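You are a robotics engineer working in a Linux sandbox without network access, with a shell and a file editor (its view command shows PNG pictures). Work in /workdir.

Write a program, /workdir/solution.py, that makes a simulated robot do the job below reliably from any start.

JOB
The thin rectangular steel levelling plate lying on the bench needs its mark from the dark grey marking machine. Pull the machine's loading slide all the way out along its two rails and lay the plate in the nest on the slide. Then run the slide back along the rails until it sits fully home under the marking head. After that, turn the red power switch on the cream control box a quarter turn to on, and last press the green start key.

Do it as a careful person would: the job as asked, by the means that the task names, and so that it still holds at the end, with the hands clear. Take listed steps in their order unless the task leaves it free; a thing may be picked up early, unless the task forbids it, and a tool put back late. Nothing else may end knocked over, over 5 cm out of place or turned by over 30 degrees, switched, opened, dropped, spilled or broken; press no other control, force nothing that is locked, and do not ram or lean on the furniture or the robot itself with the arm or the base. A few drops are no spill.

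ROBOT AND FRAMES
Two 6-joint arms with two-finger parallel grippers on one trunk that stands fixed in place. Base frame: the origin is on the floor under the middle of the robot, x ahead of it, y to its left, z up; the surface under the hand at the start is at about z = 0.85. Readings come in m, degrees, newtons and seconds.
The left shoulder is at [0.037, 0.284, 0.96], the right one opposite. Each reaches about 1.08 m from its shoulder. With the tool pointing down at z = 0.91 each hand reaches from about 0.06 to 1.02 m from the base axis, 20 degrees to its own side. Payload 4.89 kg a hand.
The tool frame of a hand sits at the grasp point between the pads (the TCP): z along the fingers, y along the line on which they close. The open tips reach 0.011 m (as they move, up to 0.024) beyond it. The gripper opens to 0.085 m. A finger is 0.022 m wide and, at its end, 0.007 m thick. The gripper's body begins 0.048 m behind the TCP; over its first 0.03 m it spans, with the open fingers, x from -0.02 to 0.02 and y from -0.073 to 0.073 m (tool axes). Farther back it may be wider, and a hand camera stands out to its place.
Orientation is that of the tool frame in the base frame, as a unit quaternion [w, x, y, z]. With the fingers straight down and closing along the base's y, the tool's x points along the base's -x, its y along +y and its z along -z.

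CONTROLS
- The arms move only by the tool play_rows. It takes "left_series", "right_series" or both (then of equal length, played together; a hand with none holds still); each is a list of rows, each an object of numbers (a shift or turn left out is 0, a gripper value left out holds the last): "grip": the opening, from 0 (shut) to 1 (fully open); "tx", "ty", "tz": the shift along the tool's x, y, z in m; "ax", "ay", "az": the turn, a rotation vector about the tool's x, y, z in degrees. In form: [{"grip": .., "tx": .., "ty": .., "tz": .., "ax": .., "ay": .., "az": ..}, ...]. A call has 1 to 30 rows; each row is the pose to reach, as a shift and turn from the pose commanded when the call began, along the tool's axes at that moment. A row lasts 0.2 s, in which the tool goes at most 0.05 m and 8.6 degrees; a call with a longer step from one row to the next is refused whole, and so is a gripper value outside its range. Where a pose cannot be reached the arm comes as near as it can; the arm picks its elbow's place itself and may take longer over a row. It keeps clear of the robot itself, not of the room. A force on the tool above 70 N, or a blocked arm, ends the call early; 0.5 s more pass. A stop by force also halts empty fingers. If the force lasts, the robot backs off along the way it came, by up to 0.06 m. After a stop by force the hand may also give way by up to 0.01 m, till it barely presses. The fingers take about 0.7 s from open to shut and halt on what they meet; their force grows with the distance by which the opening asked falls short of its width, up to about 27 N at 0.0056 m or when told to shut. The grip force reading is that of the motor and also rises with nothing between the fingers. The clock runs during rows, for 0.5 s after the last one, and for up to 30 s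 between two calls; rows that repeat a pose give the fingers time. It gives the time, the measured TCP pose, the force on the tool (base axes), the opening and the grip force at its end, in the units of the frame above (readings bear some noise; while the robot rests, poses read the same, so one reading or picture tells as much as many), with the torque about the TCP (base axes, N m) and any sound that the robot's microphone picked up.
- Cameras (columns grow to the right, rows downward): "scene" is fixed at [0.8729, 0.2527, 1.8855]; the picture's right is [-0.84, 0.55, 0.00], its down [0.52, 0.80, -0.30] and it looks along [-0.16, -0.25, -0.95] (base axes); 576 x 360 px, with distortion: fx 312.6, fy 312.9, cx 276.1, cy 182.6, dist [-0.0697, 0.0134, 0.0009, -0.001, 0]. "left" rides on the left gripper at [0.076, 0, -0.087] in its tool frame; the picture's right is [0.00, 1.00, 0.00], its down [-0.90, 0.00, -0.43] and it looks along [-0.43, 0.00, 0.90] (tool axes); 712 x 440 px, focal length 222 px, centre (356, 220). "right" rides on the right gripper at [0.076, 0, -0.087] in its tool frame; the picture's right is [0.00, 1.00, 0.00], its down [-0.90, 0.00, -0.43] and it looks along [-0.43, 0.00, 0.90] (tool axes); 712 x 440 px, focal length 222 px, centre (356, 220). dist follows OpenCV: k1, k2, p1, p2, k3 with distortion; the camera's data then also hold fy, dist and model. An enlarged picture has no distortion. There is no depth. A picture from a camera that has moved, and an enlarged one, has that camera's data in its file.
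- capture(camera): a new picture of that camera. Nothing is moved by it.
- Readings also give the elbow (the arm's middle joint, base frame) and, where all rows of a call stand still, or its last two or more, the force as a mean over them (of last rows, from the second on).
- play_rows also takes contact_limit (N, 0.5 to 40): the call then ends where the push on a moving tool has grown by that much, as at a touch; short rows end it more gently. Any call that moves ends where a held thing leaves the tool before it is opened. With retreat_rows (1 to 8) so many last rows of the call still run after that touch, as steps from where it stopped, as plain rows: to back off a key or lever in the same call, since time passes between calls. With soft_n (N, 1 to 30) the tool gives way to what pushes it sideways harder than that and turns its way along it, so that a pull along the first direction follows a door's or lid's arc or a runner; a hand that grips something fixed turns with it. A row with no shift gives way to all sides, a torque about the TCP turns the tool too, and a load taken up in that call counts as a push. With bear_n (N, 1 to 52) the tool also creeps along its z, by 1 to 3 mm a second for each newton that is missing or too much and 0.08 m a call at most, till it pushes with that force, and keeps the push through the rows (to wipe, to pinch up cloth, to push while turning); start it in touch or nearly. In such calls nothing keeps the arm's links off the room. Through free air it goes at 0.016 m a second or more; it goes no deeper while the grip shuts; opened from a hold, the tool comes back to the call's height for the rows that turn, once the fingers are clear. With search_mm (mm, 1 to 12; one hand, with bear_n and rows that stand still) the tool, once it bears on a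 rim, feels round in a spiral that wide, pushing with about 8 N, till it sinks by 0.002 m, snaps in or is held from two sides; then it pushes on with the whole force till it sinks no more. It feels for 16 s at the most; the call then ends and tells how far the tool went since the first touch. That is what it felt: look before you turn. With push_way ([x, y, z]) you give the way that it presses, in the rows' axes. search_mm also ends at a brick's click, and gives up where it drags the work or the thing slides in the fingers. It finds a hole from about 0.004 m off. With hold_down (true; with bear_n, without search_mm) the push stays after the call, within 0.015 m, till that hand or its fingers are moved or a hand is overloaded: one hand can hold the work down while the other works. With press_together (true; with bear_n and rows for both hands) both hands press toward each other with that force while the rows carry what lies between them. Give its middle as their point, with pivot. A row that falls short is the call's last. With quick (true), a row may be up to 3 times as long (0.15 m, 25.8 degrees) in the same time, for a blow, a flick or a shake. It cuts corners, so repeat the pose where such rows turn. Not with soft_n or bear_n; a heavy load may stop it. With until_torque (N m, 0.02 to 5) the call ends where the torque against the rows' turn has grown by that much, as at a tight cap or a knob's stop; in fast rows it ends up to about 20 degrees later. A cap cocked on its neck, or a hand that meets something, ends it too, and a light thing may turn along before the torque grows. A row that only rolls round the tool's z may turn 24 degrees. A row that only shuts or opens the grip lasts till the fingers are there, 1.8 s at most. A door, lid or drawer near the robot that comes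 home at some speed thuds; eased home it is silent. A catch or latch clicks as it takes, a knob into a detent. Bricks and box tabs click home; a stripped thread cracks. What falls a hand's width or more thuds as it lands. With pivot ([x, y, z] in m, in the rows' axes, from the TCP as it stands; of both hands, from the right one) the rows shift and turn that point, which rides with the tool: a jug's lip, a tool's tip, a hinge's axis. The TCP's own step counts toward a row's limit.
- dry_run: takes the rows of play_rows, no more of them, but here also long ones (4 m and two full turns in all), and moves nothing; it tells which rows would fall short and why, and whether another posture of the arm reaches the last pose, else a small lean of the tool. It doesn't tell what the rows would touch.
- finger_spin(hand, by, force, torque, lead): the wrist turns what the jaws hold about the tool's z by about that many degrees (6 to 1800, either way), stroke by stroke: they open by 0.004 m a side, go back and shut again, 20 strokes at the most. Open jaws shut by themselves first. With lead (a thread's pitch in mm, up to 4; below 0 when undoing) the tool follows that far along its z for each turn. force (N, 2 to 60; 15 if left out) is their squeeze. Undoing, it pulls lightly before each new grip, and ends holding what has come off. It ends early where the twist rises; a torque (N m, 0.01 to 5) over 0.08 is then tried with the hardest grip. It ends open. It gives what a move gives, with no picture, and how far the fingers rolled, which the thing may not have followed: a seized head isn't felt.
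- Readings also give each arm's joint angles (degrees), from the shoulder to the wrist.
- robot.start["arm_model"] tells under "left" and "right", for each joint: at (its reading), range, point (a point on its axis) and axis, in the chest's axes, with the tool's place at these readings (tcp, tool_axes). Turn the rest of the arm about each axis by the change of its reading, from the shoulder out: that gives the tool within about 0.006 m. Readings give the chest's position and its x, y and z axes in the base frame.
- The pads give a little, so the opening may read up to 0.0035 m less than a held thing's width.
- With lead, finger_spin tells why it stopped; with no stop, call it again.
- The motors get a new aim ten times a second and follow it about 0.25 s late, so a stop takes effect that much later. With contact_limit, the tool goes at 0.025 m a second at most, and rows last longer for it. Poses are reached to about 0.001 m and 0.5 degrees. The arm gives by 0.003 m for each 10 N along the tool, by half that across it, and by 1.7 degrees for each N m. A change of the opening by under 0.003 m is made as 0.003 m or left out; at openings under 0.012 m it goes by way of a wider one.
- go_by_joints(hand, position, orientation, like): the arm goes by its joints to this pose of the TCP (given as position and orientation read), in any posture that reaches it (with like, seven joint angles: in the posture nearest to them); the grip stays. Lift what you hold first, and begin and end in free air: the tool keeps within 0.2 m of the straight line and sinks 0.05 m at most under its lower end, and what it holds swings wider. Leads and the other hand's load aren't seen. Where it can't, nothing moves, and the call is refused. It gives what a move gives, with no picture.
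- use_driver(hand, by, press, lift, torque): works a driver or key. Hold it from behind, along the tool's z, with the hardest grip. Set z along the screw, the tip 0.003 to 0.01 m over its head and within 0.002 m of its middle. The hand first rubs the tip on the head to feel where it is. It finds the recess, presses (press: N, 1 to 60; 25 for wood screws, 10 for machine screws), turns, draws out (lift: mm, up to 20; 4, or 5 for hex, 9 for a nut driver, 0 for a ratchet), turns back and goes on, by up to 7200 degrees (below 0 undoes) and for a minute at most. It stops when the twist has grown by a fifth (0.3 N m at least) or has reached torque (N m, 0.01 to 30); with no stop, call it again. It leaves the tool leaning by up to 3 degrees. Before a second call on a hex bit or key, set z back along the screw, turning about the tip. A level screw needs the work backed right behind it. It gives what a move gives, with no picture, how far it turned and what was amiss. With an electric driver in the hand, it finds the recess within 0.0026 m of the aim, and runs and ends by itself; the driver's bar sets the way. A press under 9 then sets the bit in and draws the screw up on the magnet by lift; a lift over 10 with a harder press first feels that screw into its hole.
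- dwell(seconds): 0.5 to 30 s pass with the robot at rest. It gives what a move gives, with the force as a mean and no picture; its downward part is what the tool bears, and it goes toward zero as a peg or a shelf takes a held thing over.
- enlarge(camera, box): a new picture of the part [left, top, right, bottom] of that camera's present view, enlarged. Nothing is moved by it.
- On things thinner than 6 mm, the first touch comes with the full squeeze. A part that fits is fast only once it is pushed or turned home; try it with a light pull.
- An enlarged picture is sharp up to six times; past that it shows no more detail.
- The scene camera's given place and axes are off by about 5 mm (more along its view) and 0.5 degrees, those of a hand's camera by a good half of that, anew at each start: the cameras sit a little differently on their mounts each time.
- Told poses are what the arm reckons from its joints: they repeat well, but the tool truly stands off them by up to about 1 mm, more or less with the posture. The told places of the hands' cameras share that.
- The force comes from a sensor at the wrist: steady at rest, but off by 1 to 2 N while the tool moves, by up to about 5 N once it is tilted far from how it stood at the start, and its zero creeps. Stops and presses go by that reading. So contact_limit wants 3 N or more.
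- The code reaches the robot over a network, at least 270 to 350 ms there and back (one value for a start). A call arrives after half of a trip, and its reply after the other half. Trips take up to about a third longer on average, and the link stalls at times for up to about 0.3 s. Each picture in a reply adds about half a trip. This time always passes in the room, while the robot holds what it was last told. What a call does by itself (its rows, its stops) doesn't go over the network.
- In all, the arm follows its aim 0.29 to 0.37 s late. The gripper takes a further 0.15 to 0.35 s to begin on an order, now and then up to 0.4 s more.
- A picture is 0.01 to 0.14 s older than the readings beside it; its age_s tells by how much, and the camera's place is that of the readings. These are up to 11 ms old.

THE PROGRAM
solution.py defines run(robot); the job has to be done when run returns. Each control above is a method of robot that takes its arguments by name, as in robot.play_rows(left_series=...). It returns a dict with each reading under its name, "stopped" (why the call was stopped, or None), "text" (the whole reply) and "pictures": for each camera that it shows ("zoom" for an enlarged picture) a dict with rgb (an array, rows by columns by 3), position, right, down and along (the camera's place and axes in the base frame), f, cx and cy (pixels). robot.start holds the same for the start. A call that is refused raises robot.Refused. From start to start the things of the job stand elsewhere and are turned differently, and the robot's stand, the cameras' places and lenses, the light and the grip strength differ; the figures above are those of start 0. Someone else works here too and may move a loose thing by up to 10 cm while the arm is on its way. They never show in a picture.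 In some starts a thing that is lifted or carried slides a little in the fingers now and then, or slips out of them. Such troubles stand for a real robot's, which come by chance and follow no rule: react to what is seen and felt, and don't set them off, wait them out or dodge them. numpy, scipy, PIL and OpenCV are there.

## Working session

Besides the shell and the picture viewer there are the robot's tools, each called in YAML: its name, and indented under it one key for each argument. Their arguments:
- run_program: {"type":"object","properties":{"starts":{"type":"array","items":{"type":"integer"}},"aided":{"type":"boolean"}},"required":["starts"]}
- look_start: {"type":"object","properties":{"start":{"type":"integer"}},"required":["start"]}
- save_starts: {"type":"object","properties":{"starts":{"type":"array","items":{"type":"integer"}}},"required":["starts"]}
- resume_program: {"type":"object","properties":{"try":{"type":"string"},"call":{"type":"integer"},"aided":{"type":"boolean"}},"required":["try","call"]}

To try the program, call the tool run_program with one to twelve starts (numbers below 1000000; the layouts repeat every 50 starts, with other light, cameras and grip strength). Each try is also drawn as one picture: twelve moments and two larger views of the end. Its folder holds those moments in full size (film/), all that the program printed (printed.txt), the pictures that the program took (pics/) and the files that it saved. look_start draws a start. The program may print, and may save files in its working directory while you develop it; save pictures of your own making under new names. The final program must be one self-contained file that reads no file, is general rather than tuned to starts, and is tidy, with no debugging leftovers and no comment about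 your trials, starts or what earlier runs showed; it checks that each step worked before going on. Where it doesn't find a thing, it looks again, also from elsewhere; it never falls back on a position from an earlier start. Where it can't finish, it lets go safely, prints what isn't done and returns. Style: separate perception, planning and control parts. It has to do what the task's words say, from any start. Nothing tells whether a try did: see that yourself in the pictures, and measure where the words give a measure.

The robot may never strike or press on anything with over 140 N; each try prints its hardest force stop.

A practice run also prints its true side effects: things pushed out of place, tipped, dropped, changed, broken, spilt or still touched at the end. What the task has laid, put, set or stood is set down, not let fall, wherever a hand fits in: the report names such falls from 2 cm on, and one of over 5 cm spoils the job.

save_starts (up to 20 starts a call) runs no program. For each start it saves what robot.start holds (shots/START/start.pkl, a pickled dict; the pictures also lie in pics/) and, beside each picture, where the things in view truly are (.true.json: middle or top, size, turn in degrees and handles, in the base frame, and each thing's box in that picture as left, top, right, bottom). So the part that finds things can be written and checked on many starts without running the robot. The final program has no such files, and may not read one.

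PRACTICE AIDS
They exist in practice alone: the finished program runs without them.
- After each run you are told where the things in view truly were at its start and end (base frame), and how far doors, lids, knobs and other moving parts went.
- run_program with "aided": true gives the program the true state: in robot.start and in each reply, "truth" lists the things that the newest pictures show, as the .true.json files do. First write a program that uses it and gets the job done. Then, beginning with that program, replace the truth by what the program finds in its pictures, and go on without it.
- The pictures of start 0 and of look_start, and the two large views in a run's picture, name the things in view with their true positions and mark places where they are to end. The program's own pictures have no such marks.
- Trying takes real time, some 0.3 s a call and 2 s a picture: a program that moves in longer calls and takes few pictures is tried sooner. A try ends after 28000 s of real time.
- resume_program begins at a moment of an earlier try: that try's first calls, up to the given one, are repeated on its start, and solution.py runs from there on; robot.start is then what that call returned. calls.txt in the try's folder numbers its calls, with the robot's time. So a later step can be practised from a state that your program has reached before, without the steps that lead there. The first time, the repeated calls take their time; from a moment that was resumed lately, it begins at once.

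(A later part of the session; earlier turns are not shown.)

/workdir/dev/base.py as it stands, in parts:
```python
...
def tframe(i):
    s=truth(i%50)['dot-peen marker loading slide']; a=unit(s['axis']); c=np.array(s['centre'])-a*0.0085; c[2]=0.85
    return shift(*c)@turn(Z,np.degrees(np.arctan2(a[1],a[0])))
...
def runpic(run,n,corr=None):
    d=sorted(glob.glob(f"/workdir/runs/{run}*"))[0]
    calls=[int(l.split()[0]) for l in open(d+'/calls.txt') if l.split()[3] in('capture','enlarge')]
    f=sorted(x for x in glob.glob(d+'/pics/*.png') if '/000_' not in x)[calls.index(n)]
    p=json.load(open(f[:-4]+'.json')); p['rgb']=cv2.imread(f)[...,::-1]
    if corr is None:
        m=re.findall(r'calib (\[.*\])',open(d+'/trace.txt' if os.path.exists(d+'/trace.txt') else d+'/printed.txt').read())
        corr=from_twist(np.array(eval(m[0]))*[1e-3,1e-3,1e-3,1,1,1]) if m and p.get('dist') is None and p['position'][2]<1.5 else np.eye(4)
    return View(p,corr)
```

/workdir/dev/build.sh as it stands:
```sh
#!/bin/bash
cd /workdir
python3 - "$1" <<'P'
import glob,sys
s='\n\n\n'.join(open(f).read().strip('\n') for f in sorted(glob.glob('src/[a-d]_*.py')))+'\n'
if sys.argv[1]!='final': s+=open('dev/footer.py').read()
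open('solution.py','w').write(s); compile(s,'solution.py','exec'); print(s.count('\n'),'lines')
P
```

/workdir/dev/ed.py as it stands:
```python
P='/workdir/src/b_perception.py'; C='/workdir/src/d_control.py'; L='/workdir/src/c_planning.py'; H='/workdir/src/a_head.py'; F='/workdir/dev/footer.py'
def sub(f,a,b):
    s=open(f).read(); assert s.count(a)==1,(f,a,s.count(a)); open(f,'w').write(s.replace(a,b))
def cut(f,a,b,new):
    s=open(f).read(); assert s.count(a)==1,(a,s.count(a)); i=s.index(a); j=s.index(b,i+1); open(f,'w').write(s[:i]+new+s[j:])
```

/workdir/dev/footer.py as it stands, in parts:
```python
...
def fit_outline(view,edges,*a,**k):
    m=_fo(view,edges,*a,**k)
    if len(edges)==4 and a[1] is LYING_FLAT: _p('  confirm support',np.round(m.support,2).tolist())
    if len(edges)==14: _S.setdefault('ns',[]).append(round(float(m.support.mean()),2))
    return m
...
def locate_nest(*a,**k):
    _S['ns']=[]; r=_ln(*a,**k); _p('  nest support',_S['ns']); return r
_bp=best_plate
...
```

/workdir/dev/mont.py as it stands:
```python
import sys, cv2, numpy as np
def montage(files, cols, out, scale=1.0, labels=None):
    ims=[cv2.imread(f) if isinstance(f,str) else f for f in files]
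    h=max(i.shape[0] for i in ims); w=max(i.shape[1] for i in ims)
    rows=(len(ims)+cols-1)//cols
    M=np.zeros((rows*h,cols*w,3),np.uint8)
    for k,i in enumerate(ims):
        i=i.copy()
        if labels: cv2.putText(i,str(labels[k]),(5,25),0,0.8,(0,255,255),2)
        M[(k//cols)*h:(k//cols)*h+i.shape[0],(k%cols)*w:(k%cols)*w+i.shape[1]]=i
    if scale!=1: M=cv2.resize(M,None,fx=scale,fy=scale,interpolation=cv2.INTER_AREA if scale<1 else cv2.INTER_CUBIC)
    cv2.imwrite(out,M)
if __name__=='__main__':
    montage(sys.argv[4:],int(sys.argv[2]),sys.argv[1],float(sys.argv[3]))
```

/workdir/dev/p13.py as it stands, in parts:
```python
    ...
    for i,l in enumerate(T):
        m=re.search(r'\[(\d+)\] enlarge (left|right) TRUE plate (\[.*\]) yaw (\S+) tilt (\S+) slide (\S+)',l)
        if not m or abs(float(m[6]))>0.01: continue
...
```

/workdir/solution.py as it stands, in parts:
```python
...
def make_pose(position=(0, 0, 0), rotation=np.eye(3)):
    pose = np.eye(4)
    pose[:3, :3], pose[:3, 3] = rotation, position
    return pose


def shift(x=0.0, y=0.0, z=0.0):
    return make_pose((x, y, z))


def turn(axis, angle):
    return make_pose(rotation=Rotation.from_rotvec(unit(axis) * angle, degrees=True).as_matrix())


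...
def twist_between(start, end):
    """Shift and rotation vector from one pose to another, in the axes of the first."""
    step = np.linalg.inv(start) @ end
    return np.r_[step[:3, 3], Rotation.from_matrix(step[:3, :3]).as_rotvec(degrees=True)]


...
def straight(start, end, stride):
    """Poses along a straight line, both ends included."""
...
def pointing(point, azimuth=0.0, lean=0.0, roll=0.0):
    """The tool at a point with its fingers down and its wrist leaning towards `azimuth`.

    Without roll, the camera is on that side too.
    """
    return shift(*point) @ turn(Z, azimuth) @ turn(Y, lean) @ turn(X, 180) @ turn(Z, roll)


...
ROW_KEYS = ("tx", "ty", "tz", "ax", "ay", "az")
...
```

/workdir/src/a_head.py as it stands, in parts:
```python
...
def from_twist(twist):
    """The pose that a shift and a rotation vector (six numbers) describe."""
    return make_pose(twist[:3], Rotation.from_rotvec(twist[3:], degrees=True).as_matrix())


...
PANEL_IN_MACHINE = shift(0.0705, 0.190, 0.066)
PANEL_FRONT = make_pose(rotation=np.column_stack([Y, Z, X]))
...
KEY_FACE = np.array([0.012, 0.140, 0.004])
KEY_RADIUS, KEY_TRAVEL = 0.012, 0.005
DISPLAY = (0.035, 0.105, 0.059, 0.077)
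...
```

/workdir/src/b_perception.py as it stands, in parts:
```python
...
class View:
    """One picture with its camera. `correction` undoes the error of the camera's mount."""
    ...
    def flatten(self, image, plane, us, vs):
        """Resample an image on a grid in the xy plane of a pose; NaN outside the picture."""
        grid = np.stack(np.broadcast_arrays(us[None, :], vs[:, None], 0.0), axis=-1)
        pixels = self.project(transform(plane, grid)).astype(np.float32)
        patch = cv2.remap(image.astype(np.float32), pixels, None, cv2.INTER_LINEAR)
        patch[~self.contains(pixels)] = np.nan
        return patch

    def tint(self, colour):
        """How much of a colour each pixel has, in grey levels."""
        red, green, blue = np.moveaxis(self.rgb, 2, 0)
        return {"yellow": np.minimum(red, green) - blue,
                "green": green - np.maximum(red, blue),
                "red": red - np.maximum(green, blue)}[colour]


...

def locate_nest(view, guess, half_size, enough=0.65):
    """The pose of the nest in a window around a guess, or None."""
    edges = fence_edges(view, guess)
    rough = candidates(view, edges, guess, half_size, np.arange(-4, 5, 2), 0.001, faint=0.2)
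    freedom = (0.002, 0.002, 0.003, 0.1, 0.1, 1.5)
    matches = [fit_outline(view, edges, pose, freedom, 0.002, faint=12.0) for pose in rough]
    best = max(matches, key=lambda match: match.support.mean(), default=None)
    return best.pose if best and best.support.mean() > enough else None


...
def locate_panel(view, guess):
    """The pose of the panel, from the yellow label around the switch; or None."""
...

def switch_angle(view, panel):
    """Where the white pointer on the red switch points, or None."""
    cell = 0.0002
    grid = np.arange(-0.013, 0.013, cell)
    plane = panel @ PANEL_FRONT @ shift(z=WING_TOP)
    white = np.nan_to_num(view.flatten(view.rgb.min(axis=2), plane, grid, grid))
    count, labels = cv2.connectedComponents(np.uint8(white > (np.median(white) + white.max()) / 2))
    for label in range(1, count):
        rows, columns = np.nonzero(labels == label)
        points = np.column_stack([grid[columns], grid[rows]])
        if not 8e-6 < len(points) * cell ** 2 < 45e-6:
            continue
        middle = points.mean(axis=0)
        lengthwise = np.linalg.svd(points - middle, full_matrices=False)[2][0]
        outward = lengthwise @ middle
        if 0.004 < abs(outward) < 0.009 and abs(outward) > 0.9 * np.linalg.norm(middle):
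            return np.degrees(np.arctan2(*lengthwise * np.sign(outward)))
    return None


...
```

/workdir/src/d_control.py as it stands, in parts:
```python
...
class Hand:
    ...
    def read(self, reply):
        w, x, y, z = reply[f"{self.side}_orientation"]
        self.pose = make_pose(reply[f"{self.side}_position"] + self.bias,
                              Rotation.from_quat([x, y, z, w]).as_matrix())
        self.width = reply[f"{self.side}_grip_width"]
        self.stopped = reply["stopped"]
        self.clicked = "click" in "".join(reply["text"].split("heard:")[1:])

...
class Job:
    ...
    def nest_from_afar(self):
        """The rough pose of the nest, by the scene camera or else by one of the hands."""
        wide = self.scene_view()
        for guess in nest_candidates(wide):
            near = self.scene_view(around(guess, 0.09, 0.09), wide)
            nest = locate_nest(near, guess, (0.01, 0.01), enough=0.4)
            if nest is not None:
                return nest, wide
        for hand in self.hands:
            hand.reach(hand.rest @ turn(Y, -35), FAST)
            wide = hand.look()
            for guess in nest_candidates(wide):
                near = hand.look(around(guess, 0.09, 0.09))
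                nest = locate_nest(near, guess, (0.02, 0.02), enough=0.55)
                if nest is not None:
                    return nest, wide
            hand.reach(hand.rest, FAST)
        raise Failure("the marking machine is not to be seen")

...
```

```bash
cd /workdir; for s in 6 113 58; do echo "== $s"; tail -9 runs/023_start$s/trace.txt | grep -E '^\s*\[' | sed -E 's/stopped in row ([0-9]+).*/STOP\1/; s/ T\[[^]]*\]//; s/^ +//' | cut -c1-150|tail -6; done; ls -d runs/01[348]*; for d in runs/01[34]_*; do echo $d; head -c 900 $d/printed.txt; tail -3 $d/calls.txt; done
cat > dev/watch.py <<'P'

def run(robot):
    from PIL import Image
    st=robot.start
    w,x,y,z=st['left_orientation']
    pose=make_pose(st['left_position'],Rotation.from_quat([x,y,z,w]).as_matrix())
    print('clock',st['clock'])
    M=shift(*MXY,0.85)@turn(Z,135)
    goal=M@pointing((0.15,0.26,0.135),0,45)
    rows=[dict(zip(ROW_KEYS,twist_between(pose,p).tolist())) for p in straight(pose,goal,0.04)[1:]]
    for r in rows: r['grip']=1.0
    d=robot.play_rows(left_series=rows); print(d['clock'])
    ims=[]
    for i in range(12):
        r=robot.capture(camera='left')
        print(i,[ t.get('now') for t in r.get('truth',[]) if 'stylus' in t['name']],end=' ')
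        ims.append(r['pictures']['left']['rgb'][::-1,::-1][60:340,100:612:])
        if i>5: d=robot.dwell(seconds=1); print(d['clock'],[l for l in d['text'].split('\n') if 'heard' in l])
    Image.fromarray(np.vstack([np.hstack(ims[i:i+3]) for i in (0,3,6,9)])).save('watch.png')
P
dev/build.sh final; echo "MXY=(0.912,-0.106)" >> solution.py; cat dev/watch.py >> solution.py
```

```text
== 6
[78] 161.6 l 2r  [115.3 330.2  80.1][ 0.3 45.1  0.5] w0.0 F[-1.5, 0.6, 0.1]  
[79] 164.5 l 10r {'contact_limit': 10} [101.8 330.5  80.3][-0.4 45.  -0.3] w0.0 F[-3.3, 2.6, 0.6] ['heard: click'] STOP10
[80] 165.6 l 1r  [113.9 330.8  78.9][ 0.1 45.  -0.4] w0.0 F[-1.1, 0.1, -0.2]  
[81] 167.0 l 2r  [146.9 330.   80.6][-0.  45.1  0.2] w0.0 F[-1.2, -0.1, -0.2]  
[82] 172.7 l 24r  [639.1  52.6 371.3][44.8  0.   0.2] w0.0 F[0.0, -0.4, -0.3]  
[83] 174.8 l 1r  [638.9  52.7 371.4][44.8 -0.1  0.1] w0.0853 F[0.1, -0.3, -0.1]  
== 113
[78] 156.7 l 2r  [116.1 330.3  81.5][-0.2 44.8  0.2] w0.0 F[-0.6, 1.6, -0.5]  
[79] 159.9 l 10r {'contact_limit': 10} [102.  330.1  81.5][-0.2 44.6  0.1] w0.0 F[-2.0, 4.0, 0.4] ['heard: click'] STOP10
[80] 161.1 l 1r  [114.9 330.9  81.1][-0.  45.5 -0.3] w0.0 F[0.4, 1.5, -0.4]  
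[81] 162.6 l 2r  [147.6 330.   81.8][-0.3 45.   0. ] w0.0 F[0.3, 1.3, -0.2]  
[82] 168.0 l 22r  [592.9  57.8 370. ][45.4  0.1  0.3] w0.0 F[0.7, -0.6, -0.2]  
[83] 170.2 l 1r  [592.8  57.9 370.1][45.2 -0.   0.2] w0.0851 F[0.5, -0.7, 0.2]  
== 58
[118] 239.0 r 2r  [113.8 329.2  80.2][ 0.3 44.7  0.3] w0.0 F[0.8, -0.1, -4.9]  
[119] 242.0 r 10r {'contact_limit': 10} [101.2 329.6  81.2][-0.1 45.   0.4] w0.0 F[-2.4, 0.2, -4.9] ['heard: click'] STOP10
[120] 243.3 r 1r  [113.4 330.3  80.2][-0.  45.  -0.2] w0.0 F[0.4, -0.4, -4.0]  
[121] 244.7 r 2r  [146.3 329.7  81. ][-0.  45.  -0.2] w0.0 F[1.3, 0.9, -4.4]  
[122] 249.9 r 21r  [599.6 399.2 368.2][0.2 0.3 0.2] w0.0 F[0.0, -0.5, 0.0]  
[123] 251.9 r 1r  [599.7 399.3 368.1][0.2 0.3 0.2] w0.0849 F[0.0, -0.5, 0.1]  
runs/013_start7
runs/014_start4
runs/018_start23
runs/013_start7
0 [('dot-peen marker loading slide', 0.0), ('dot-peen marker power switch', 89.6), ('dot-peen marker start key', -0.0), ('dot-peen marker text dial', -0.0), ('caps drawer', 0.0), ('dot-peen marker stylus', 0.0456), ('bushes drawer', 0.0)]
182.8 []
1 [('dot-peen marker loading slide', 0.0), ('dot-peen marker power switch', 89.6), ('dot-peen marker start key', -0.0), ('dot-peen marker text dial', -0.0), ('caps drawer', 0.0), ('dot-peen marker stylus', 0.0003), ('bushes drawer', 0.0)]
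186.0 []
2 [('dot-peen marker loading slide', 0.0), ('dot-peen marker power switch', 89.6), ('dot-peen marker start key', -0.0), ('dot-peen marker text dial', -0.0), ('caps drawer', 0.0), ('dot-peen marker stylus', 0.0003), ('bushes drawer', 0.0)]
189.3 []
3 [('dot-peen marker loading slide', 0.0), ('dot-peen marker power switch', 89.6), ('dot-peen marker start key', -0.0), ('dot-peen marker text dial', -0.0),104 202.2 s dwell
105 202.5 s enlarge
106 205.4 s dwell
runs/014_start4
159.7
0 [0.0003] 2.20 times; it has an f, cx and cy of its own
161.5 []
1 [0.0003] 2.20 times; it has an f, cx and cy of its own
163.3 []
2 [0.0003] 2.20 times; it has an f, cx and cy of its own
165.2 []
3 [0.0003] 2.20 times; it has an f, cx and cy of its own
167.0 []
4 [0.0003] 2.20 times; it has an f, cx and cy of its own
168.8 []
5 [0.0003] 2.20 times; it has an f, cx and cy of its own
170.7 []
6 [0.0003] 2.20 times; it has an f, cx and cy of its own
172.5 []
7 [0.0003] 2.20 times; it has an f, cx and cy of its own
174.3 []
8 [0.0003] 2.20 times; it has an f, cx and cy of its own
176.1 []
9 [0.0003] 2.20 times; it has an f, cx and cy of its own
177.8 []
10 [0.0003] 2.20 times; it has an f, cx and cy of its own
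179.7 []
11 [0.0003] 2.20 times; it has an f, cx and cy of its own
181.4 []
103 179.7 s dwell
104 179.9 s enlarge
105 181.4 s dwell
1511 lines
```

resume_program:
  try: "024_start100"
  call: 89
  aided: true

```text
start 100: the program ran to its end; ended at 195 s after 19 calls; force stops 0; side effects: none; picture: runs/025_start100/film.png
truly, at the start (base frame, m): dot-peen marker loading slide middle [0.906, -0.1, 0.894], slid to 0.0 (shut 0.0, open 0.17); one hundred by fifty millimetre levelling plate middle [0.956, 0.298, 0.851], turned -124.0 degrees; dot-peen marker marking nest top [0.912, -0.106, 0.9], turned -135.0 degrees; dot-peen marker power switch middle [0.719, -0.182, 0.916], turned to 0.0 degrees (shut 0.0, open 90.0); dot-peen marker start key middle [0.624, -0.285, 0.92], slid to -0.0 (shut 0.0, open 0.005); dot-peen marker text dial middle [0.669, -0.231, 0.916], turned to -0.0 degrees (shut 0.0, open 90.0)
truly, at the end (base frame, m): dot-peen marker loading slide middle [0.906, -0.1, 0.894], slid to 0.0 (shut 0.0, open 0.17); one hundred by fifty millimetre levelling plate middle [0.91, -0.104, 0.903], turned -135.0 degrees; dot-peen marker marking nest top [0.912, -0.106, 0.9], turned -135.0 degrees; dot-peen marker power switch middle [0.719, -0.182, 0.916], turned to 90.0 degrees (shut 0.0, open 90.0); dot-peen marker start key middle [0.624, -0.285, 0.92], slid to -0.0 (shut 0.0, open 0.005); dot-peen marker text dial middle [0.669, -0.231, 0.916], turned to -0.0 degrees (shut 0.0, open 90.0); dot-peen marker stylus middle [0.912, -0.106, 1.045], slid to 0.0003 (shut 0.0, open 0.047); caps drawer middle [0.739, -0.031, 0.688], slid to 0.0 (shut 0.0, open 0.464)
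truly, parts that move: dot-peen marker loading slide slides from 0 (shut) to 170 (open) mm: 0 at the start, 0 to 170 on the way, 0 at the end; dot-peen marker power switch turns from 0 (shut) to 90 (open) degrees: 0 at the start, 0 to 90 on the way, 90 at the end; dot-peen marker start key slides from 0 (shut) to 5 (open) mm: -0 at the start, -0 to 4.3 on the way, -0 at the end; dot-peen marker text dial turns from 0 (shut) to 90 (open) degrees: -0 at the start, -0 to -0 on the way, -0 at the end; caps drawer slides from 0 (shut) to 464 (open) mm: 0 at the start, 0 to 0 on the way, 0 at the end; bushes drawer slides from 0 (shut) to 464 (open) mm: 0 at the start, 0 to 0 on the way, 0 at the end; tip dresser power switch turns from 0 (shut) to 90 (open) degrees: 0 at the start, 0 to 0 on the way, 0 at the end; dot-peen marker stylus slides from 0 (shut) to 47 (open) mm: 45.6 at the start, 0.3 to 45.6 on the way, 0.3 at the end
clock 175.2
176.9
0 [0.0456] 1 [0.0072] 2 [0.0003] 3 [0.0003] 4 [0.0003] 5 [0.0003] 6 [0.0003] 182.5 []
7 [0.0003] 184.9 []
8 [0.0003] 187.3 []
9 [0.0003] 189.8 []
10 [0.0003] 192.2 []
11 [0.0003] 194.6 []
```

```bash
cd /workdir/dev; cat > p18.py <<'P'
from base import *
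rows=[];afar=[];near=[];pl=[];conf=[]
for d in sorted(glob.glob('/workdir/runs/0*_start*')):
    if not os.path.exists(d+'/trace.txt') or os.path.basename(d)[:3] not in ('012','015','017','019','023','024'): continue
    L=open(d+'/trace.txt').read().split('\n'); name=os.path.basename(d); i=int(name.split('start')[1])
    ns=[max(eval(l.split('support')[1]) or [0]) for l in L if 'nest support' in l and len(eval(l.split('support')[1]))>1]
    if ns: afar.append(ns[0]); near+=ns[1:]
    conf+=[np.mean(eval(l.split('support')[1])) for l in L if 'confirm support' in l]
    for k,l in enumerate(L):
        if 'locate_panel ->' in l and 'None' not in l:
            n=int(re.search(r'\[(\d+)\]',L[k-1]).group(1))
            calls=[int(x.split()[0]) for x in open(d+'/calls.txt') if x.split()[3] in('capture','enlarge')]
            cal=re.findall(r'calib (\[.*\])','\n'.join(L[:k]))[-1]
            f=sorted(x for x in glob.glob(d+'/pics/*.png') if '/000_' not in x)[calls.index(n)]
            p=json.load(open(f[:-4]+'.json')); p['rgb']=cv2.imread(f)[...,::-1]
            v=View(p,from_twist(np.array(eval(cal))*[1e-3,1e-3,1e-3,1,1,1]))
            panel=locate_panel(v,tframe(i)@PANEL_IN_MACHINE)
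            if panel is None: print('no panel',name); continue
            left,right,bottom,top=DISPLAY
            g=v.flatten(v.rgb[...,1],panel@PANEL_FRONT,np.arange(left,right,0.001),np.arange(bottom,top,0.001))
            a,b=np.percentile(np.nan_to_num(g),(20,90))
            grid=np.arange(-0.025,0.025,0.0005); gr=np.nan_to_num(v.flatten(v.tint('green'),panel@shift(*KEY_FACE)@PANEL_FRONT@shift(z=-0.003),grid,grid))
            area=(gr>max(0.5*gr.max(),12)).sum()*0.0005**2/(np.pi*KEY_RADIUS**2)
            ang=[x for x in L[k:k+5] if 'switch_angle' in x][0].split()[2]
            rows.append((float(ang) if ang!='None' else np.nan,b-a,area,gr.max()))
R=np.array(rows); on=R[:,0]>0
q=lambda x:np.round(np.percentile(x,(0,5,50,95,100)),2)
print(len(R),'angle None',np.isnan(R[:,0]).sum())
print('display off',q(R[~on,1]),'on',q(R[on,1]),'(limit 70)'); print('angle on',q(R[on,0]),'(limit 37)')
print('key area',q(R[:,2]),'(0.5..1.8) green',q(R[:,3]))
print('nest afar',q(afar),'(0.4) near',q(near),'(0.65)'); print('confirm',np.round(sorted(conf)[:22],2),'(0.65)')
P
python3 p18.py; grep -h "nest_is_loaded\|calib None\|is_seated" ../runs/0{19,23,24}_*/trace.txt | sed -E 's/ cpu.*//; s/^ +//' | sort | uniq -c
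```

```text
121 angle None 0
display off [0.75 0.86 1.52 2.96 3.18] on [184.02 188.63 208.64 219.8  223.34] (limit 70)
angle on [43.99 44.34 44.95 45.43 45.79] (limit 37)
key area [0.9  0.93 0.98 1.03 1.04] (0.5..1.8) green [ 49.18  59.41  75.66 113.64 126.76]
nest afar [0.43 0.44 0.71 0.98 0.99] (0.4) near [0.14 0.23 0.92 1.   1.  ] (0.65)
confirm [0.05 0.12 0.3  0.77 0.9  0.92 0.92 0.92 0.93 0.94 0.95 0.96 0.96 0.97 0.98 0.98 0.98 1.   1.   1.   1.   1.  ] (0.65)
      2 calib None
     36 is_seated -> True
     36 nest_is_loaded -> True
```

```bash
cd /workdir; python3 - <<'P'
import glob,os,re
for d in sorted(glob.glob('runs/0*_start*')):
    if not os.path.exists(d+'/trace.txt') or os.path.basename(d)[:3] not in ('012','015','017','019','023','024'): continue
    L=open(d+'/trace.txt').read().split('\n')
    out=[];bad=False
    for k,l in enumerate(L):
        if 'nest support' in l:
            v=eval(l.split('support')[1])
            if len(v)>1:
                cam=re.search(r'(enlarge|capture) (\w+)',L[k-2]); none='None' in L[k-1]
                out.append(f"{cam.group(2)[0] if cam else '?'}{max(v):.2f}{'X' if none else ''}"); bad|=max(v)<(0.55 if cam and cam.group(2)=='scene' else 0.75)
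    if bad: print(os.path.basename(d),' '.join(out))
P
grep -l "calib None" runs/0{19,23,24}_*/trace.txt | while read f; do echo $f; grep calib $f; done
```

```text
012_start10 s0.45X s0.26X s0.25X s0.20X s0.19X l0.74 l0.96 l1.00 ?0.42 l0.92 l0.86
012_start6 s0.51 l0.99 l1.00 l0.89
015_start12 s0.46X s0.26X s0.21X s0.21X s0.21X l0.85 l0.96 l1.00 l0.94
015_start14 s0.71 l0.89 l1.00 l0.67 l0.94 l0.94 l0.64X l0.79
015_start16 s0.52 l1.00 l1.00 l0.95
015_start18 s0.98 l0.89 l1.00 ?0.46 l0.92 l0.89
015_start19 s0.50X s0.29X s0.25X s0.17X s0.25X l0.76 l0.91 l1.00 ?0.48 l0.84
015_start21 s0.43X s0.21X s0.21X s0.21X s0.29X l0.71 l0.92 l1.00 ?0.37 l0.97 l0.97 l0.97 l0.96 l0.96 l0.63X l0.69
015_start22 s0.98 l0.95 l1.00 ?0.47 l0.88 l0.86
017_start26 s0.49X s0.23X s0.23X s0.19X s0.21X l0.83 l0.96 l1.00 l1.00 l0.96 l0.97 l0.95 l1.00 l0.85
017_start28 s0.44X s0.24X s0.26X s0.14X s0.26X l0.79 l0.95 l1.00 l0.98 l0.93 l0.96 l1.00 ?0.47 l0.89 l0.84
017_start29 s0.98 l0.82 l1.00 l1.00 l1.00 ?0.48 l0.92 l0.83
019_start52 s0.91 l0.87 l1.00 ?0.48 l0.86
019_start56 s0.64 l0.92 l1.00 l0.73
019_start58 s0.52 l0.89 l0.94 ?0.45 l0.91 l0.87
019_start74 s0.67 l0.91 l1.00 ?0.47 l0.73
019_start76 s0.74 l0.78 l1.00 ?0.47 l0.91 l0.75
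019_start79 s0.45 l0.96 l1.00 l0.87
023_start103 s0.98 l1.00 l1.00 ?0.56 l0.90 l0.74
023_start110 s0.55 l0.92 l1.00 l0.74
023_start111 s0.63 l0.74 l1.00 l0.70
023_start58 s0.52 l0.90 l0.96 l0.91 l0.82
023_start6 s0.51 l0.98 l1.00 l0.87
024_start102 s0.79 l0.78 l1.00 ?0.46 l0.91 l0.74
024_start104 s0.45 l0.92 l1.00 l0.76
024_start112 s0.79 l0.87 l1.00 ?0.49 l0.89
024_start116 s0.44 l0.98 l1.00 l0.92
024_start120 s0.54 l0.96 l1.00 ?0.46 l0.91 l0.89
024_start122 s0.43 l0.92 l1.00 l0.78
runs/019_start108/trace.txt
  >calibrate t=7.8
    calib [0.5, 0.84, -3.08, -0.02, 0.07, 0.11]
    >calibrate t=141.2
      calib None
      calib [0.33, 0.81, 8.54, 0.01, 0.01, -0.02]
runs/019_start71/trace.txt
  >calibrate t=7.8
    calib None
    calib [0.21, 0.27, 0.96, -0.01, -0.04, -0.12]
```

```bash
cd /workdir/dev; python3 - <<'P'
from ed import *
sub(P,"def locate_nest(view, guess, half_size, enough=0.65):","def locate_nest(view, guess, half_size, enough=0.55):")
sub(C,"locate_nest(near, guess, (0.02, 0.02), enough=0.55)","locate_nest(near, guess, (0.02, 0.02))")
P
cd ..; dev/build.sh
```

```text
1591 lines
```

run_program:
  starts: [121,123,124,125,126,127,128,129,158,164]
  aided: true

```text
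start 121: the program ran to its end; ended at 190 s after 97 calls; force stops 0; side effects: none; picture: runs/026_start121/film.png
truly, at the start (base frame, m): dot-peen marker loading slide middle [0.871, 0.006, 0.894], slid to 0.0 (shut 0.0, open 0.17); one hundred by fifty millimetre levelling plate middle [0.866, 0.283, 0.851], turned -4.0 degrees; dot-peen marker marking nest top [0.877, 0.0, 0.9], turned -135.0 degrees; dot-peen marker power switch middle [0.684, -0.076, 0.916], turned to 0.0 degrees (shut 0.0, open 90.0); dot-peen marker start key middle [0.589, -0.179, 0.92], slid to -0.0 (shut 0.0, open 0.005); dot-peen marker text dial middle [0.634, -0.125, 0.916], turned to -0.0 degrees (shut 0.0, open 90.0); dot-peen marker stylus middle [0.877, 0.0, 1.046], slid to 0.0 (shut 0.0, open 0.047)
truly, at the end (base frame, m): dot-peen marker loading slide middle [0.871, 0.006, 0.894], slid to 0.0 (shut 0.0, open 0.17); one hundred by fifty millimetre levelling plate middle [0.875, 0.002, 0.903], turned 45.0 degrees; dot-peen marker marking nest top [0.877, 0.0, 0.9], turned -135.0 degrees; dot-peen marker power switch middle [0.684, -0.076, 0.916], turned to 90.0 degrees (shut 0.0, open 90.0); dot-peen marker start key middle [0.589, -0.179, 0.92], slid to -0.0 (shut 0.0, open 0.005)
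truly, parts that move: dot-peen marker loading slide slides from 0 (shut) to 170 (open) mm: 0 at the start, 0 to 170 on the way, 0 at the end; dot-peen marker power switch turns from 0 (shut) to 90 (open) degrees: 0 at the start, 0 to 90 on the way, 90 at the end; dot-peen marker start key slides from 0 (shut) to 5 (open) mm: -0 at the start, -0 to 4.1 on the way, -0 at the end; dot-peen marker text dial turns from 0 (shut) to 90 (open) degrees: -0 at the start, -0 to -0 on the way, -0 at the end; dot-peen marker stylus slides from 0 (shut) to 47 (open) mm: 0 at the start, 0 to 45.6 on the way, 45.6 at the end; caps drawer slides from 0 (shut) to 464 (open) mm: 0 at the start, 0 to 0 on the way, 0 at the end; bushes drawer slides from 0 (shut) to 464 (open) mm: 0 at the start, 0 to 0 on the way, 0 at the end
calibrate find_plate pull_slide_out pick_plate find_plate pick_plate carry_plate lay_plate seat_plate push_slide_home read_panel read_panel
The plate is loaded, the power is on and the start key has been pressed.

start 123: the program ran to its end; ended at 178 s after 89 calls; force stops 0; side effects: none; picture: runs/026_start123/film.png
truly, at the start (base frame, m): dot-peen marker loading slide middle [0.906, -0.1, 0.894], slid to 0.0 (shut 0.0, open 0.17); one hundred by fifty millimetre levelling plate middle [0.818, 0.159, 0.851], turned -92.0 degrees; dot-peen marker marking nest top [0.912, -0.106, 0.9], turned -135.0 degrees; dot-peen marker power switch middle [0.719, -0.182, 0.916], turned to 0.0 degrees (shut 0.0, open 90.0); dot-peen marker start key middle [0.624, -0.285, 0.92], slid to -0.0 (shut 0.0, open 0.005); dot-peen marker text dial middle [0.669, -0.231, 0.916], turned to -0.0 degrees (shut 0.0, open 90.0)
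truly, at the end (base frame, m): dot-peen marker loading slide middle [0.906, -0.1, 0.894], slid to 0.0 (shut 0.0, open 0.17); one hundred by fifty millimetre levelling plate middle [0.911, -0.104, 0.903], turned -135.0 degrees; dot-peen marker marking nest top [0.912, -0.106, 0.9], turned -135.0 degrees; dot-peen marker power switch middle [0.719, -0.182, 0.916], turned to 90.0 degrees (shut 0.0, open 90.0); dot-peen marker start key middle [0.624, -0.285, 0.92], slid to -0.0 (shut 0.0, open 0.005); dot-peen marker text dial middle [0.669, -0.231, 0.916], turned to -0.0 degrees (shut 0.0, open 90.0)
truly, parts that move: dot-peen marker loading slide slides from 0 (shut) to 170 (open) mm: 0 at the start, 0 to 170 on the way, 0 at the end; dot-peen marker power switch turns from 0 (shut) to 90 (open) degrees: 0 at the start, 0 to 90 on the way, 90 at the end; dot-peen marker start key slides from 0 (shut) to 5 (open) mm: -0 at the start, -0 to 4.5 on the way, -0 at the end; dot-peen marker text dial turns from 0 (shut) to 90 (open) degrees: -0 at the start, -0 to -0 on the way, -0 at the end; caps drawer slides from 0 (shut) to 464 (open) mm: 0 at the start, 0 to 0 on the way, 0 at the end; dot-peen marker stylus slides from 0 (shut) to 47 (open) mm: 0 at the start, 0 to 0 on the way, 0 at the end; bushes drawer slides from 0 (shut) to 464 (open) mm: 0 at the start, 0 to 0 on the way, 0 at the end
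calibrate find_plate pull_slide_out pick_plate find_plate pick_plate carry_plate lay_plate seat_plate push_slide_home read_panel read_panel
The plate is loaded, the power is on and the start key has been pressed.

start 124: the program ran to its end; ended at 171 s after 83 calls; force stops 0; side effects: none; picture: runs/026_start124/film.png
truly, at the start (base frame, m): dot-peen marker loading slide middle [0.906, -0.029, 0.894], slid to 0.0 (shut 0.0, open 0.17); one hundred by fifty millimetre levelling plate middle [0.794, 0.301, 0.851], turned 64.0 degrees; dot-peen marker marking nest top [0.912, -0.035, 0.9], turned -135.0 degrees; dot-peen marker power switch middle [0.719, -0.111, 0.916], turned to 0.0 degrees (shut 0.0, open 90.0); dot-peen marker start key middle [0.624, -0.214, 0.92], slid to -0.0 (shut 0.0, open 0.005); dot-peen marker text dial middle [0.669, -0.16, 0.916], turned to -0.0 degrees (shut 0.0, open 90.0); dot-peen marker stylus middle [0.912, -0.035, 1.046], slid to 0.0 (shut 0.0, open 0.047)
truly, at the end (base frame, m): dot-peen marker loading slide middle [0.906, -0.029, 0.894], slid to 0.0 (shut 0.0, open 0.17); one hundred by fifty millimetre levelling plate middle [0.91, -0.033, 0.903], turned 44.0 degrees; dot-peen marker marking nest top [0.912, -0.035, 0.9], turned -135.0 degrees; dot-peen marker power switch middle [0.719, -0.111, 0.916], turned to 90.0 degrees (shut 0.0, open 90.0); dot-peen marker start key middle [0.624, -0.214, 0.92], slid to -0.0 (shut 0.0, open 0.005)
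truly, parts that move: dot-peen marker loading slide slides from 0 (shut) to 170 (open) mm: 0 at the start, 0 to 170 on the way, 0 at the end; dot-peen marker power switch turns from 0 (shut) to 90 (open) degrees: 0 at the start, 0 to 90 on the way, 90 at the end; dot-peen marker start key slides from 0 (shut) to 5 (open) mm: -0 at the start, -0 to 4.3 on the way, -0 at the end; dot-peen marker text dial turns from 0 (shut) to 90 (open) degrees: -0 at the start, -0 to -0 on the way, -0 at the end; dot-peen marker stylus slides from 0 (shut) to 47 (open) mm: 0 at the start, 0 to 45.6 on the way, 45.6 at the end; caps drawer slides from 0 (shut) to 464 (open) mm: 0 at the start, 0 to 0 on the way, 0 at the end; bushes drawer slides from 0 (shut) to 464 (open) mm: 0 at the start, 0 to 0 on the way, 0 at the end
calibrate find_plate pull_slide_out pick_plate carry_plate lay_plate seat_plate push_slide_home read_panel read_panel
The plate is loaded, the power is on and the start key has been pressed.

start 125: the program ran to its end; ended at 178 s after 84 calls; force stops 0; side effects: none; picture: runs/026_start125/film.png
truly, at the start (base frame, m): dot-peen marker loading slide middle [0.871, -0.065, 0.894], slid to 0.0 (shut 0.0, open 0.17); one hundred by fifty millimetre levelling plate middle [0.788, 0.263, 0.851], turned 79.0 degrees; dot-peen marker marking nest top [0.877, -0.071, 0.9], turned -135.0 degrees; dot-peen marker power switch middle [0.684, -0.146, 0.916], turned to 0.0 degrees (shut 0.0, open 90.0); dot-peen marker start key middle [0.589, -0.25, 0.92], slid to -0.0 (shut 0.0, open 0.005); dot-peen marker text dial middle [0.634, -0.196, 0.916], turned to -0.0 degrees (shut 0.0, open 90.0); dot-peen marker stylus middle [0.877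, -0.071, 1.046], slid to 0.0 (shut 0.0, open 0.047)
truly, at the end (base frame, m): dot-peen marker loading slide middle [0.871, -0.065, 0.894], slid to 0.0 (shut 0.0, open 0.17); one hundred by fifty millimetre levelling plate middle [0.875, -0.068, 0.903], turned 45.0 degrees; dot-peen marker marking nest top [0.877, -0.071, 0.9], turned -135.0 degrees; dot-peen marker power switch middle [0.684, -0.146, 0.916], turned to 90.0 degrees (shut 0.0, open 90.0); dot-peen marker start key middle [0.589, -0.25, 0.92], slid to -0.0 (shut 0.0, open 0.005); dot-peen marker text dial middle [0.634, -0.196, 0.916], turned to -0.0 degrees (shut 0.0, open 90.0)
truly, parts that move: dot-peen marker loading slide slides from 0 (shut) to 170 (open) mm: 0 at the start, 0 to 170 on the way, 0 at the end; dot-peen marker power switch turns from 0 (shut) to 90 (open) degrees: 0 at the start, 0 to 90 on the way, 90 at the end; dot-peen marker start key slides from 0 (shut) to 5 (open) mm: -0 at the start, -0 to 4.5 on the way, -0 at the end; dot-peen marker text dial turns from 0 (shut) to 90 (open) degrees: -0 at the start, -0 to -0 on the way, -0 at the end; dot-peen marker stylus slides from 0 (shut) to 47 (open) mm: 0 at the start, 0 to 0 on the way, 0 at the end; caps drawer slides from 0 (shut) to 464 (open) mm: 0 at the start, 0 to 0 on the way, 0 at the end; bushes drawer slides from 0 (shut) to 464 (open) mm: 0 at the start, 0 to 0 on the way, 0 at the end; tip dresser dressing head slides from 0 (shut) to 112 (open) mm: -0 at the start, -0 to -0 on the way, -0 at the end
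calibrate find_plate pull_slide_out pick_plate carry_plate lay_plate seat_plate push_slide_home read_panel read_panel
The plate is loaded, the power is on and the start key has been pressed.

start 126: the program ran to its end; ended at 179 s after 85 calls; force stops 0; side effects: none; picture: runs/026_start126/film.png
truly, at the start (base frame, m): dot-peen marker loading slide middle [0.871, 0.006, 0.894], slid to 0.0 (shut 0.0, open 0.17); one hundred by fifty millimetre levelling plate middle [0.801, 0.445, 0.851], turned 7.0 degrees; dot-peen marker power switch middle [0.684, -0.076, 0.916], turned to 0.0 degrees (shut 0.0, open 90.0); dot-peen marker start key middle [0.589, -0.179, 0.92], slid to -0.0 (shut 0.0, open 0.005); dot-peen marker text dial middle [0.634, -0.125, 0.916], turned to -0.0 degrees (shut 0.0, open 90.0); dot-peen marker stylus middle [0.877, 0.0, 1.046], slid to 0.0 (shut 0.0, open 0.047)
truly, at the end (base frame, m): dot-peen marker loading slide middle [0.871, 0.006, 0.894], slid to 0.0 (shut 0.0, open 0.17); one hundred by fifty millimetre levelling plate middle [0.875, 0.002, 0.903], turned 45.0 degrees; dot-peen marker power switch middle [0.684, -0.076, 0.916], turned to 90.0 degrees (shut 0.0, open 90.0); dot-peen marker start key middle [0.589, -0.179, 0.92], slid to -0.0 (shut 0.0, open 0.005)
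truly, parts that move: dot-peen marker loading slide slides from 0 (shut) to 170 (open) mm: 0 at the start, 0 to 170 on the way, 0 at the end; dot-peen marker power switch turns from 0 (shut) to 90 (open) degrees: 0 at the start, 0 to 90 on the way, 90 at the end; dot-peen marker start key slides from 0 (shut) to 5 (open) mm: -0 at the start, -0 to 4.5 on the way, -0 at the end; dot-peen marker text dial turns from 0 (shut) to 90 (open) degrees: -0 at the start, -0 to -0 on the way, -0 at the end; dot-peen marker stylus slides from 0 (shut) to 47 (open) mm: 0 at the start, 0 to 45.6 on the way, 45.6 at the end; caps drawer slides from 0 (shut) to 464 (open) mm: 0 at the start, 0 to 0 on the way, 0 at the end; bushes drawer slides from 0 (shut) to 464 (open) mm: 0 at the start, 0 to 0 on the way, 0 at the end; tip dresser dressing head slides from 0 (shut) to 112 (open) mm: -0 at the start, -0 to -0 on the way, -0 at the end
calibrate find_plate pull_slide_out pick_plate carry_plate lay_plate seat_plate push_slide_home read_panel read_panel
The plate is loaded, the power is on and the start key has been pressed.

start 127: the program ran to its end; ended at 195 s after 101 calls; force stops 0; side effects: none; picture: runs/026_start127/film.png
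truly, at the start (base frame, m): dot-peen marker loading slide middle [0.835, -0.029, 0.894], slid to 0.0 (shut 0.0, open 0.17); one hundred by fifty millimetre levelling plate middle [0.743, 0.284, 0.851], turned -169.0 degrees; dot-peen marker marking nest top [0.841, -0.035, 0.9], turned -135.0 degrees; dot-peen marker power switch middle [0.648, -0.111, 0.916], turned to 0.0 degrees (shut 0.0, open 90.0); dot-peen marker start key middle [0.554, -0.214, 0.92], slid to -0.0 (shut 0.0, open 0.005); dot-peen marker text dial middle [0.599, -0.16, 0.916], turned to -0.0 degrees (shut 0.0, open 90.0); dot-peen marker stylus middle [0.841, -0.035, 1.046], slid to 0.0 (shut 0.0, open 0.047)
truly, at the end (base frame, m): dot-peen marker loading slide middle [0.835, -0.029, 0.894], slid to 0.0 (shut 0.0, open 0.17); one hundred by fifty millimetre levelling plate middle [0.839, -0.034, 0.903], turned -135.0 degrees; dot-peen marker marking nest top [0.841, -0.035, 0.9], turned -135.0 degrees; dot-peen marker power switch middle [0.648, -0.111, 0.916], turned to 90.0 degrees (shut 0.0, open 90.0); dot-peen marker start key middle [0.554, -0.214, 0.92], slid to -0.0 (shut 0.0, open 0.005); dot-peen marker text dial middle [0.599, -0.16, 0.916], turned to -0.0 degrees (shut 0.0, open 90.0)
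truly, parts that move: dot-peen marker loading slide slides from 0 (shut) to 170 (open) mm: 0 at the start, 0 to 170 on the way, 0 at the end; dot-peen marker power switch turns from 0 (shut) to 90 (open) degrees: 0 at the start, 0 to 90 on the way, 90 at the end; dot-peen marker start key slides from 0 (shut) to 5 (open) mm: -0 at the start, -0 to 4.4 on the way, -0 at the end; dot-peen marker text dial turns from 0 (shut) to 90 (open) degrees: -0 at the start, -0 to -0 on the way, -0 at the end; dot-peen marker stylus slides from 0 (shut) to 47 (open) mm: 0 at the start, 0 to 45.6 on the way, 45.6 at the end; caps drawer slides from 0 (shut) to 464 (open) mm: 0 at the start, 0 to 0 on the way, 0 at the end; bushes drawer slides from 0 (shut) to 464 (open) mm: 0 at the start, 0 to 0 on the way, 0 at the end; tip dresser dressing head slides from 0 (shut) to 112 (open) mm: -0 at the start, -0 to -0 on the way, -0 at the end
calibrate find_plate pull_slide_out pick_plate find_plate pick_plate find_plate pick_plate carry_plate lay_plate seat_plate push_slide_home read_panel read_panel
The plate is loaded, the power is on and the start key has been pressed.

start 128: the program ran to its end; ended at 194 s after 98 calls; force stops 0; side effects: none; picture: runs/026_start128/film.png
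truly, at the start (base frame, m): dot-peen marker loading slide middle [0.871, -0.065, 0.894], slid to 0.0 (shut 0.0, open 0.17); one hundred by fifty millimetre levelling plate middle [0.663, 0.064, 0.851], turned -32.0 degrees; dot-peen marker marking nest top [0.877, -0.071, 0.9], turned -135.0 degrees; dot-peen marker power switch middle [0.684, -0.146, 0.916], turned to 0.0 degrees (shut 0.0, open 90.0); dot-peen marker start key middle [0.589, -0.25, 0.92], slid to -0.0 (shut 0.0, open 0.005); dot-peen marker text dial middle [0.634, -0.196, 0.916], turned to -0.0 degrees (shut 0.0, open 90.0); mushroomed electrode middle [0.894, 0.356, 0.88], turned -135.0 degrees
truly, at the end (base frame, m): dot-peen marker loading slide middle [0.871, -0.065, 0.894], slid to 0.0 (shut 0.0, open 0.17); one hundred by fifty millimetre levelling plate middle [0.875, -0.07, 0.903], turned 45.0 degrees; dot-peen marker power switch middle [0.684, -0.146, 0.916], turned to 90.0 degrees (shut 0.0, open 90.0); dot-peen marker start key middle [0.589, -0.25, 0.92], slid to -0.0 (shut 0.0, open 0.005); dot-peen marker text dial middle [0.634, -0.196, 0.916], turned to -0.0 degrees (shut 0.0, open 90.0)
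truly, parts that move: dot-peen marker loading slide slides from 0 (shut) to 170 (open) mm: 0 at the start, 0 to 170 on the way, 0 at the end; dot-peen marker power switch turns from 0 (shut) to 90 (open) degrees: 0 at the start, 0 to 90 on the way, 90 at the end; dot-peen marker start key slides from 0 (shut) to 5 (open) mm: -0 at the start, -0 to 5 on the way, -0 at the end; dot-peen marker text dial turns from 0 (shut) to 90 (open) degrees: -0 at the start, -0 to -0 on the way, -0 at the end; caps drawer slides from 0 (shut) to 464 (open) mm: 0 at the start, 0 to 0 on the way, 0 at the end; bushes drawer slides from 0 (shut) to 464 (open) mm: 0 at the start, 0 to 0 on the way, 0 at the end; dot-peen marker stylus slides from 0 (shut) to 47 (open) mm: 0 at the start, 0 to 0 on the way, 0 at the end
calibrate find_plate slide_plate find_plate pull_slide_out pick_plate carry_plate lay_plate seat_plate push_slide_home read_panel read_panel
The plate is loaded, the power is on and the start key has been pressed.

start 129: the program ran to its end; ended at 190 s after 98 calls; force stops 0; side effects: none; picture: runs/026_start129/film.png
truly, at the start (base frame, m): dot-peen marker loading slide middle [0.906, -0.1, 0.894], slid to 0.0 (shut 0.0, open 0.17); one hundred by fifty millimetre levelling plate middle [0.877, 0.137, 0.851], turned 4.0 degrees; dot-peen marker marking nest top [0.912, -0.106, 0.9], turned -135.0 degrees; dot-peen marker power switch middle [0.719, -0.182, 0.916], turned to 0.0 degrees (shut 0.0, open 90.0); dot-peen marker start key middle [0.624, -0.285, 0.92], slid to -0.0 (shut 0.0, open 0.005); dot-peen marker text dial middle [0.669, -0.231, 0.916], turned to -0.0 degrees (shut 0.0, open 90.0); dot-peen marker stylus middle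 [0.912, -0.106, 1.046], slid to 0.0 (shut 0.0, open 0.047)
truly, at the end (base frame, m): dot-peen marker loading slide middle [0.906, -0.1, 0.894], slid to 0.0 (shut 0.0, open 0.17); one hundred by fifty millimetre levelling plate middle [0.911, -0.104, 0.903], turned 45.0 degrees; dot-peen marker marking nest top [0.912, -0.106, 0.9], turned -135.0 degrees; dot-peen marker power switch middle [0.719, -0.182, 0.916], turned to 90.0 degrees (shut 0.0, open 90.0); dot-peen marker start key middle [0.624, -0.285, 0.92], slid to -0.0 (shut 0.0, open 0.005); dot-peen marker text dial middle [0.669, -0.231, 0.916], turned to -0.0 degrees (shut 0.0, open 90.0)
truly, parts that move: dot-peen marker loading slide slides from 0 (shut) to 170 (open) mm: 0 at the start, 0 to 170 on the way, 0 at the end; dot-peen marker power switch turns from 0 (shut) to 90 (open) degrees: 0 at the start, 0 to 90 on the way, 90 at the end; dot-peen marker start key slides from 0 (shut) to 5 (open) mm: -0 at the start, -0 to 4.3 on the way, -0 at the end; dot-peen marker text dial turns from 0 (shut) to 90 (open) degrees: -0 at the start, -0 to -0 on the way, -0 at the end; dot-peen marker stylus slides from 0 (shut) to 47 (open) mm: 0 at the start, 0 to 45.6 on the way, 0.3 at the end; caps drawer slides from 0 (shut) to 464 (open) mm: 0 at the start, 0 to 0 on the way, 0 at the end; bushes drawer slides from 0 (shut) to 464 (open) mm: 0 at the start, 0 to 0 on the way, 0 at the end; tip dresser dressing head slides from 0 (shut) to 112 (open) mm: -0 at the start, -0 to -0 on the way, -0 at the end
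calibrate find_plate pull_slide_out pick_plate find_plate slide_plate find_plate pick_plate carry_plate lay_plate seat_plate push_slide_home read_panel read_panel
The plate is loaded, the power is on and the start key has been pressed.

start 158: the program ran to its end; ended at 203 s after 91 calls; force stops 0; side effects: none; picture: runs/026_start158/film.png
truly, at the start (base frame, m): dot-peen marker loading slide middle [1.011, 0.02, 0.894], slid to 0.0 (shut 0.0, open 0.17); one hundred by fifty millimetre levelling plate middle [0.65, 0.307, 0.851], turned -140.0 degrees; dot-peen marker marking nest top [1.02, 0.02, 0.9], turned -90.0 degrees; dot-peen marker power switch middle [0.937, -0.17, 0.916], turned to 0.0 degrees (shut 0.0, open 90.0); dot-peen marker start key middle [0.943, -0.31, 0.92], slid to -0.0 (shut 0.0, open 0.005)
truly, at the end (base frame, m): dot-peen marker loading slide middle [1.011, 0.02, 0.894], slid to 0.0 (shut 0.0, open 0.17); one hundred by fifty millimetre levelling plate middle [1.017, 0.02, 0.903], turned -90.0 degrees; dot-peen marker marking nest top [1.02, 0.02, 0.9], turned -90.0 degrees; dot-peen marker power switch middle [0.937, -0.17, 0.916], turned to 90.0 degrees (shut 0.0, open 90.0); dot-peen marker start key middle [0.943, -0.31, 0.92], slid to -0.0 (shut 0.0, open 0.005)
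truly, parts that move: dot-peen marker loading slide slides from 0 (shut) to 170 (open) mm: 0 at the start, 0 to 170 on the way, 0 at the end; dot-peen marker power switch turns from 0 (shut) to 90 (open) degrees: 0 at the start, 0 to 90 on the way, 90 at the end; dot-peen marker start key slides from 0 (shut) to 5 (open) mm: -0 at the start, -0 to 4.1 on the way, -0 at the end; dot-peen marker stylus slides from 0 (shut) to 47 (open) mm: 0 at the start, 0 to 45.6 on the way, 45.6 at the end; dot-peen marker text dial turns from 0 (shut) to 90 (open) degrees: -0 at the start, -0 to -0 on the way, -0 at the end; caps drawer slides from 0 (shut) to 464 (open) mm: 0 at the start, 0 to 0 on the way, 0 at the end; bushes drawer slides from 0 (shut) to 464 (open) mm: 0 at the start, 0 to 0 on the way, 0 at the end
calibrate find_plate pull_slide_out pick_plate carry_plate lay_plate seat_plate push_slide_home read_panel calibrate read_panel
The plate is loaded, the power is on and the start key has been pressed.

start 164: the program ran to its end; ended at 190 s after 92 calls; force stops 0; side effects: none; picture: runs/026_start164/film.png
truly, at the start (base frame, m): dot-peen marker loading slide middle [0.941, -0.065, 0.894], slid to 0.0 (shut 0.0, open 0.17); one hundred by fifty millimetre levelling plate middle [0.993, 0.298, 0.851], turned -136.0 degrees; dot-peen marker power switch middle [0.754, -0.146, 0.916], turned to 0.0 degrees (shut 0.0, open 90.0); dot-peen marker start key middle [0.66, -0.25, 0.92], slid to -0.0 (shut 0.0, open 0.005); dot-peen marker text dial middle [0.705, -0.196, 0.916], turned to -0.0 degrees (shut 0.0, open 90.0)
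truly, at the end (base frame, m): dot-peen marker loading slide middle [0.941, -0.065, 0.894], slid to 0.0 (shut 0.0, open 0.17); one hundred by fifty millimetre levelling plate middle [0.946, -0.069, 0.903], turned -135.0 degrees; dot-peen marker power switch middle [0.754, -0.146, 0.916], turned to 90.0 degrees (shut 0.0, open 90.0); dot-peen marker start key middle [0.66, -0.25, 0.92], slid to -0.0 (shut 0.0, open 0.005)
truly, parts that move: dot-peen marker loading slide slides from 0 (shut) to 170 (open) mm: 0 at the start, 0 to 170 on the way, 0 at the end; dot-peen marker power switch turns from 0 (shut) to 90 (open) degrees: 0 at the start, 0 to 90 on the way, 90 at the end; dot-peen marker start key slides from 0 (shut) to 5 (open) mm: -0 at the start, -0 to 4.5 on the way, -0 at the end; dot-peen marker text dial turns from 0 (shut) to 90 (open) degrees: -0 at the start, -0 to -0 on the way, -0 at the end; caps drawer slides from 0 (shut) to 464 (open) mm: 0 at the start, 0 to 0 on the way, 0 at the end; bushes drawer slides from 0 (shut) to 464 (open) mm: 0 at the start, 0 to 0 on the way, 0 at the end; dot-peen marker stylus slides from 0 (shut) to 47 (open) mm: 0 at the start, 0 to 0 on the way, 0 at the end; tip dresser dressing head slides from 0 (shut) to 112 (open) mm: -0 at the start, -0 to -0 on the way, -0 at the end
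calibrate find_plate slide_plate find_plate pull_slide_out pick_plate carry_plate lay_plate seat_plate push_slide_home read_panel read_panel
The plate is loaded, the power is on and the start key has been pressed.
```

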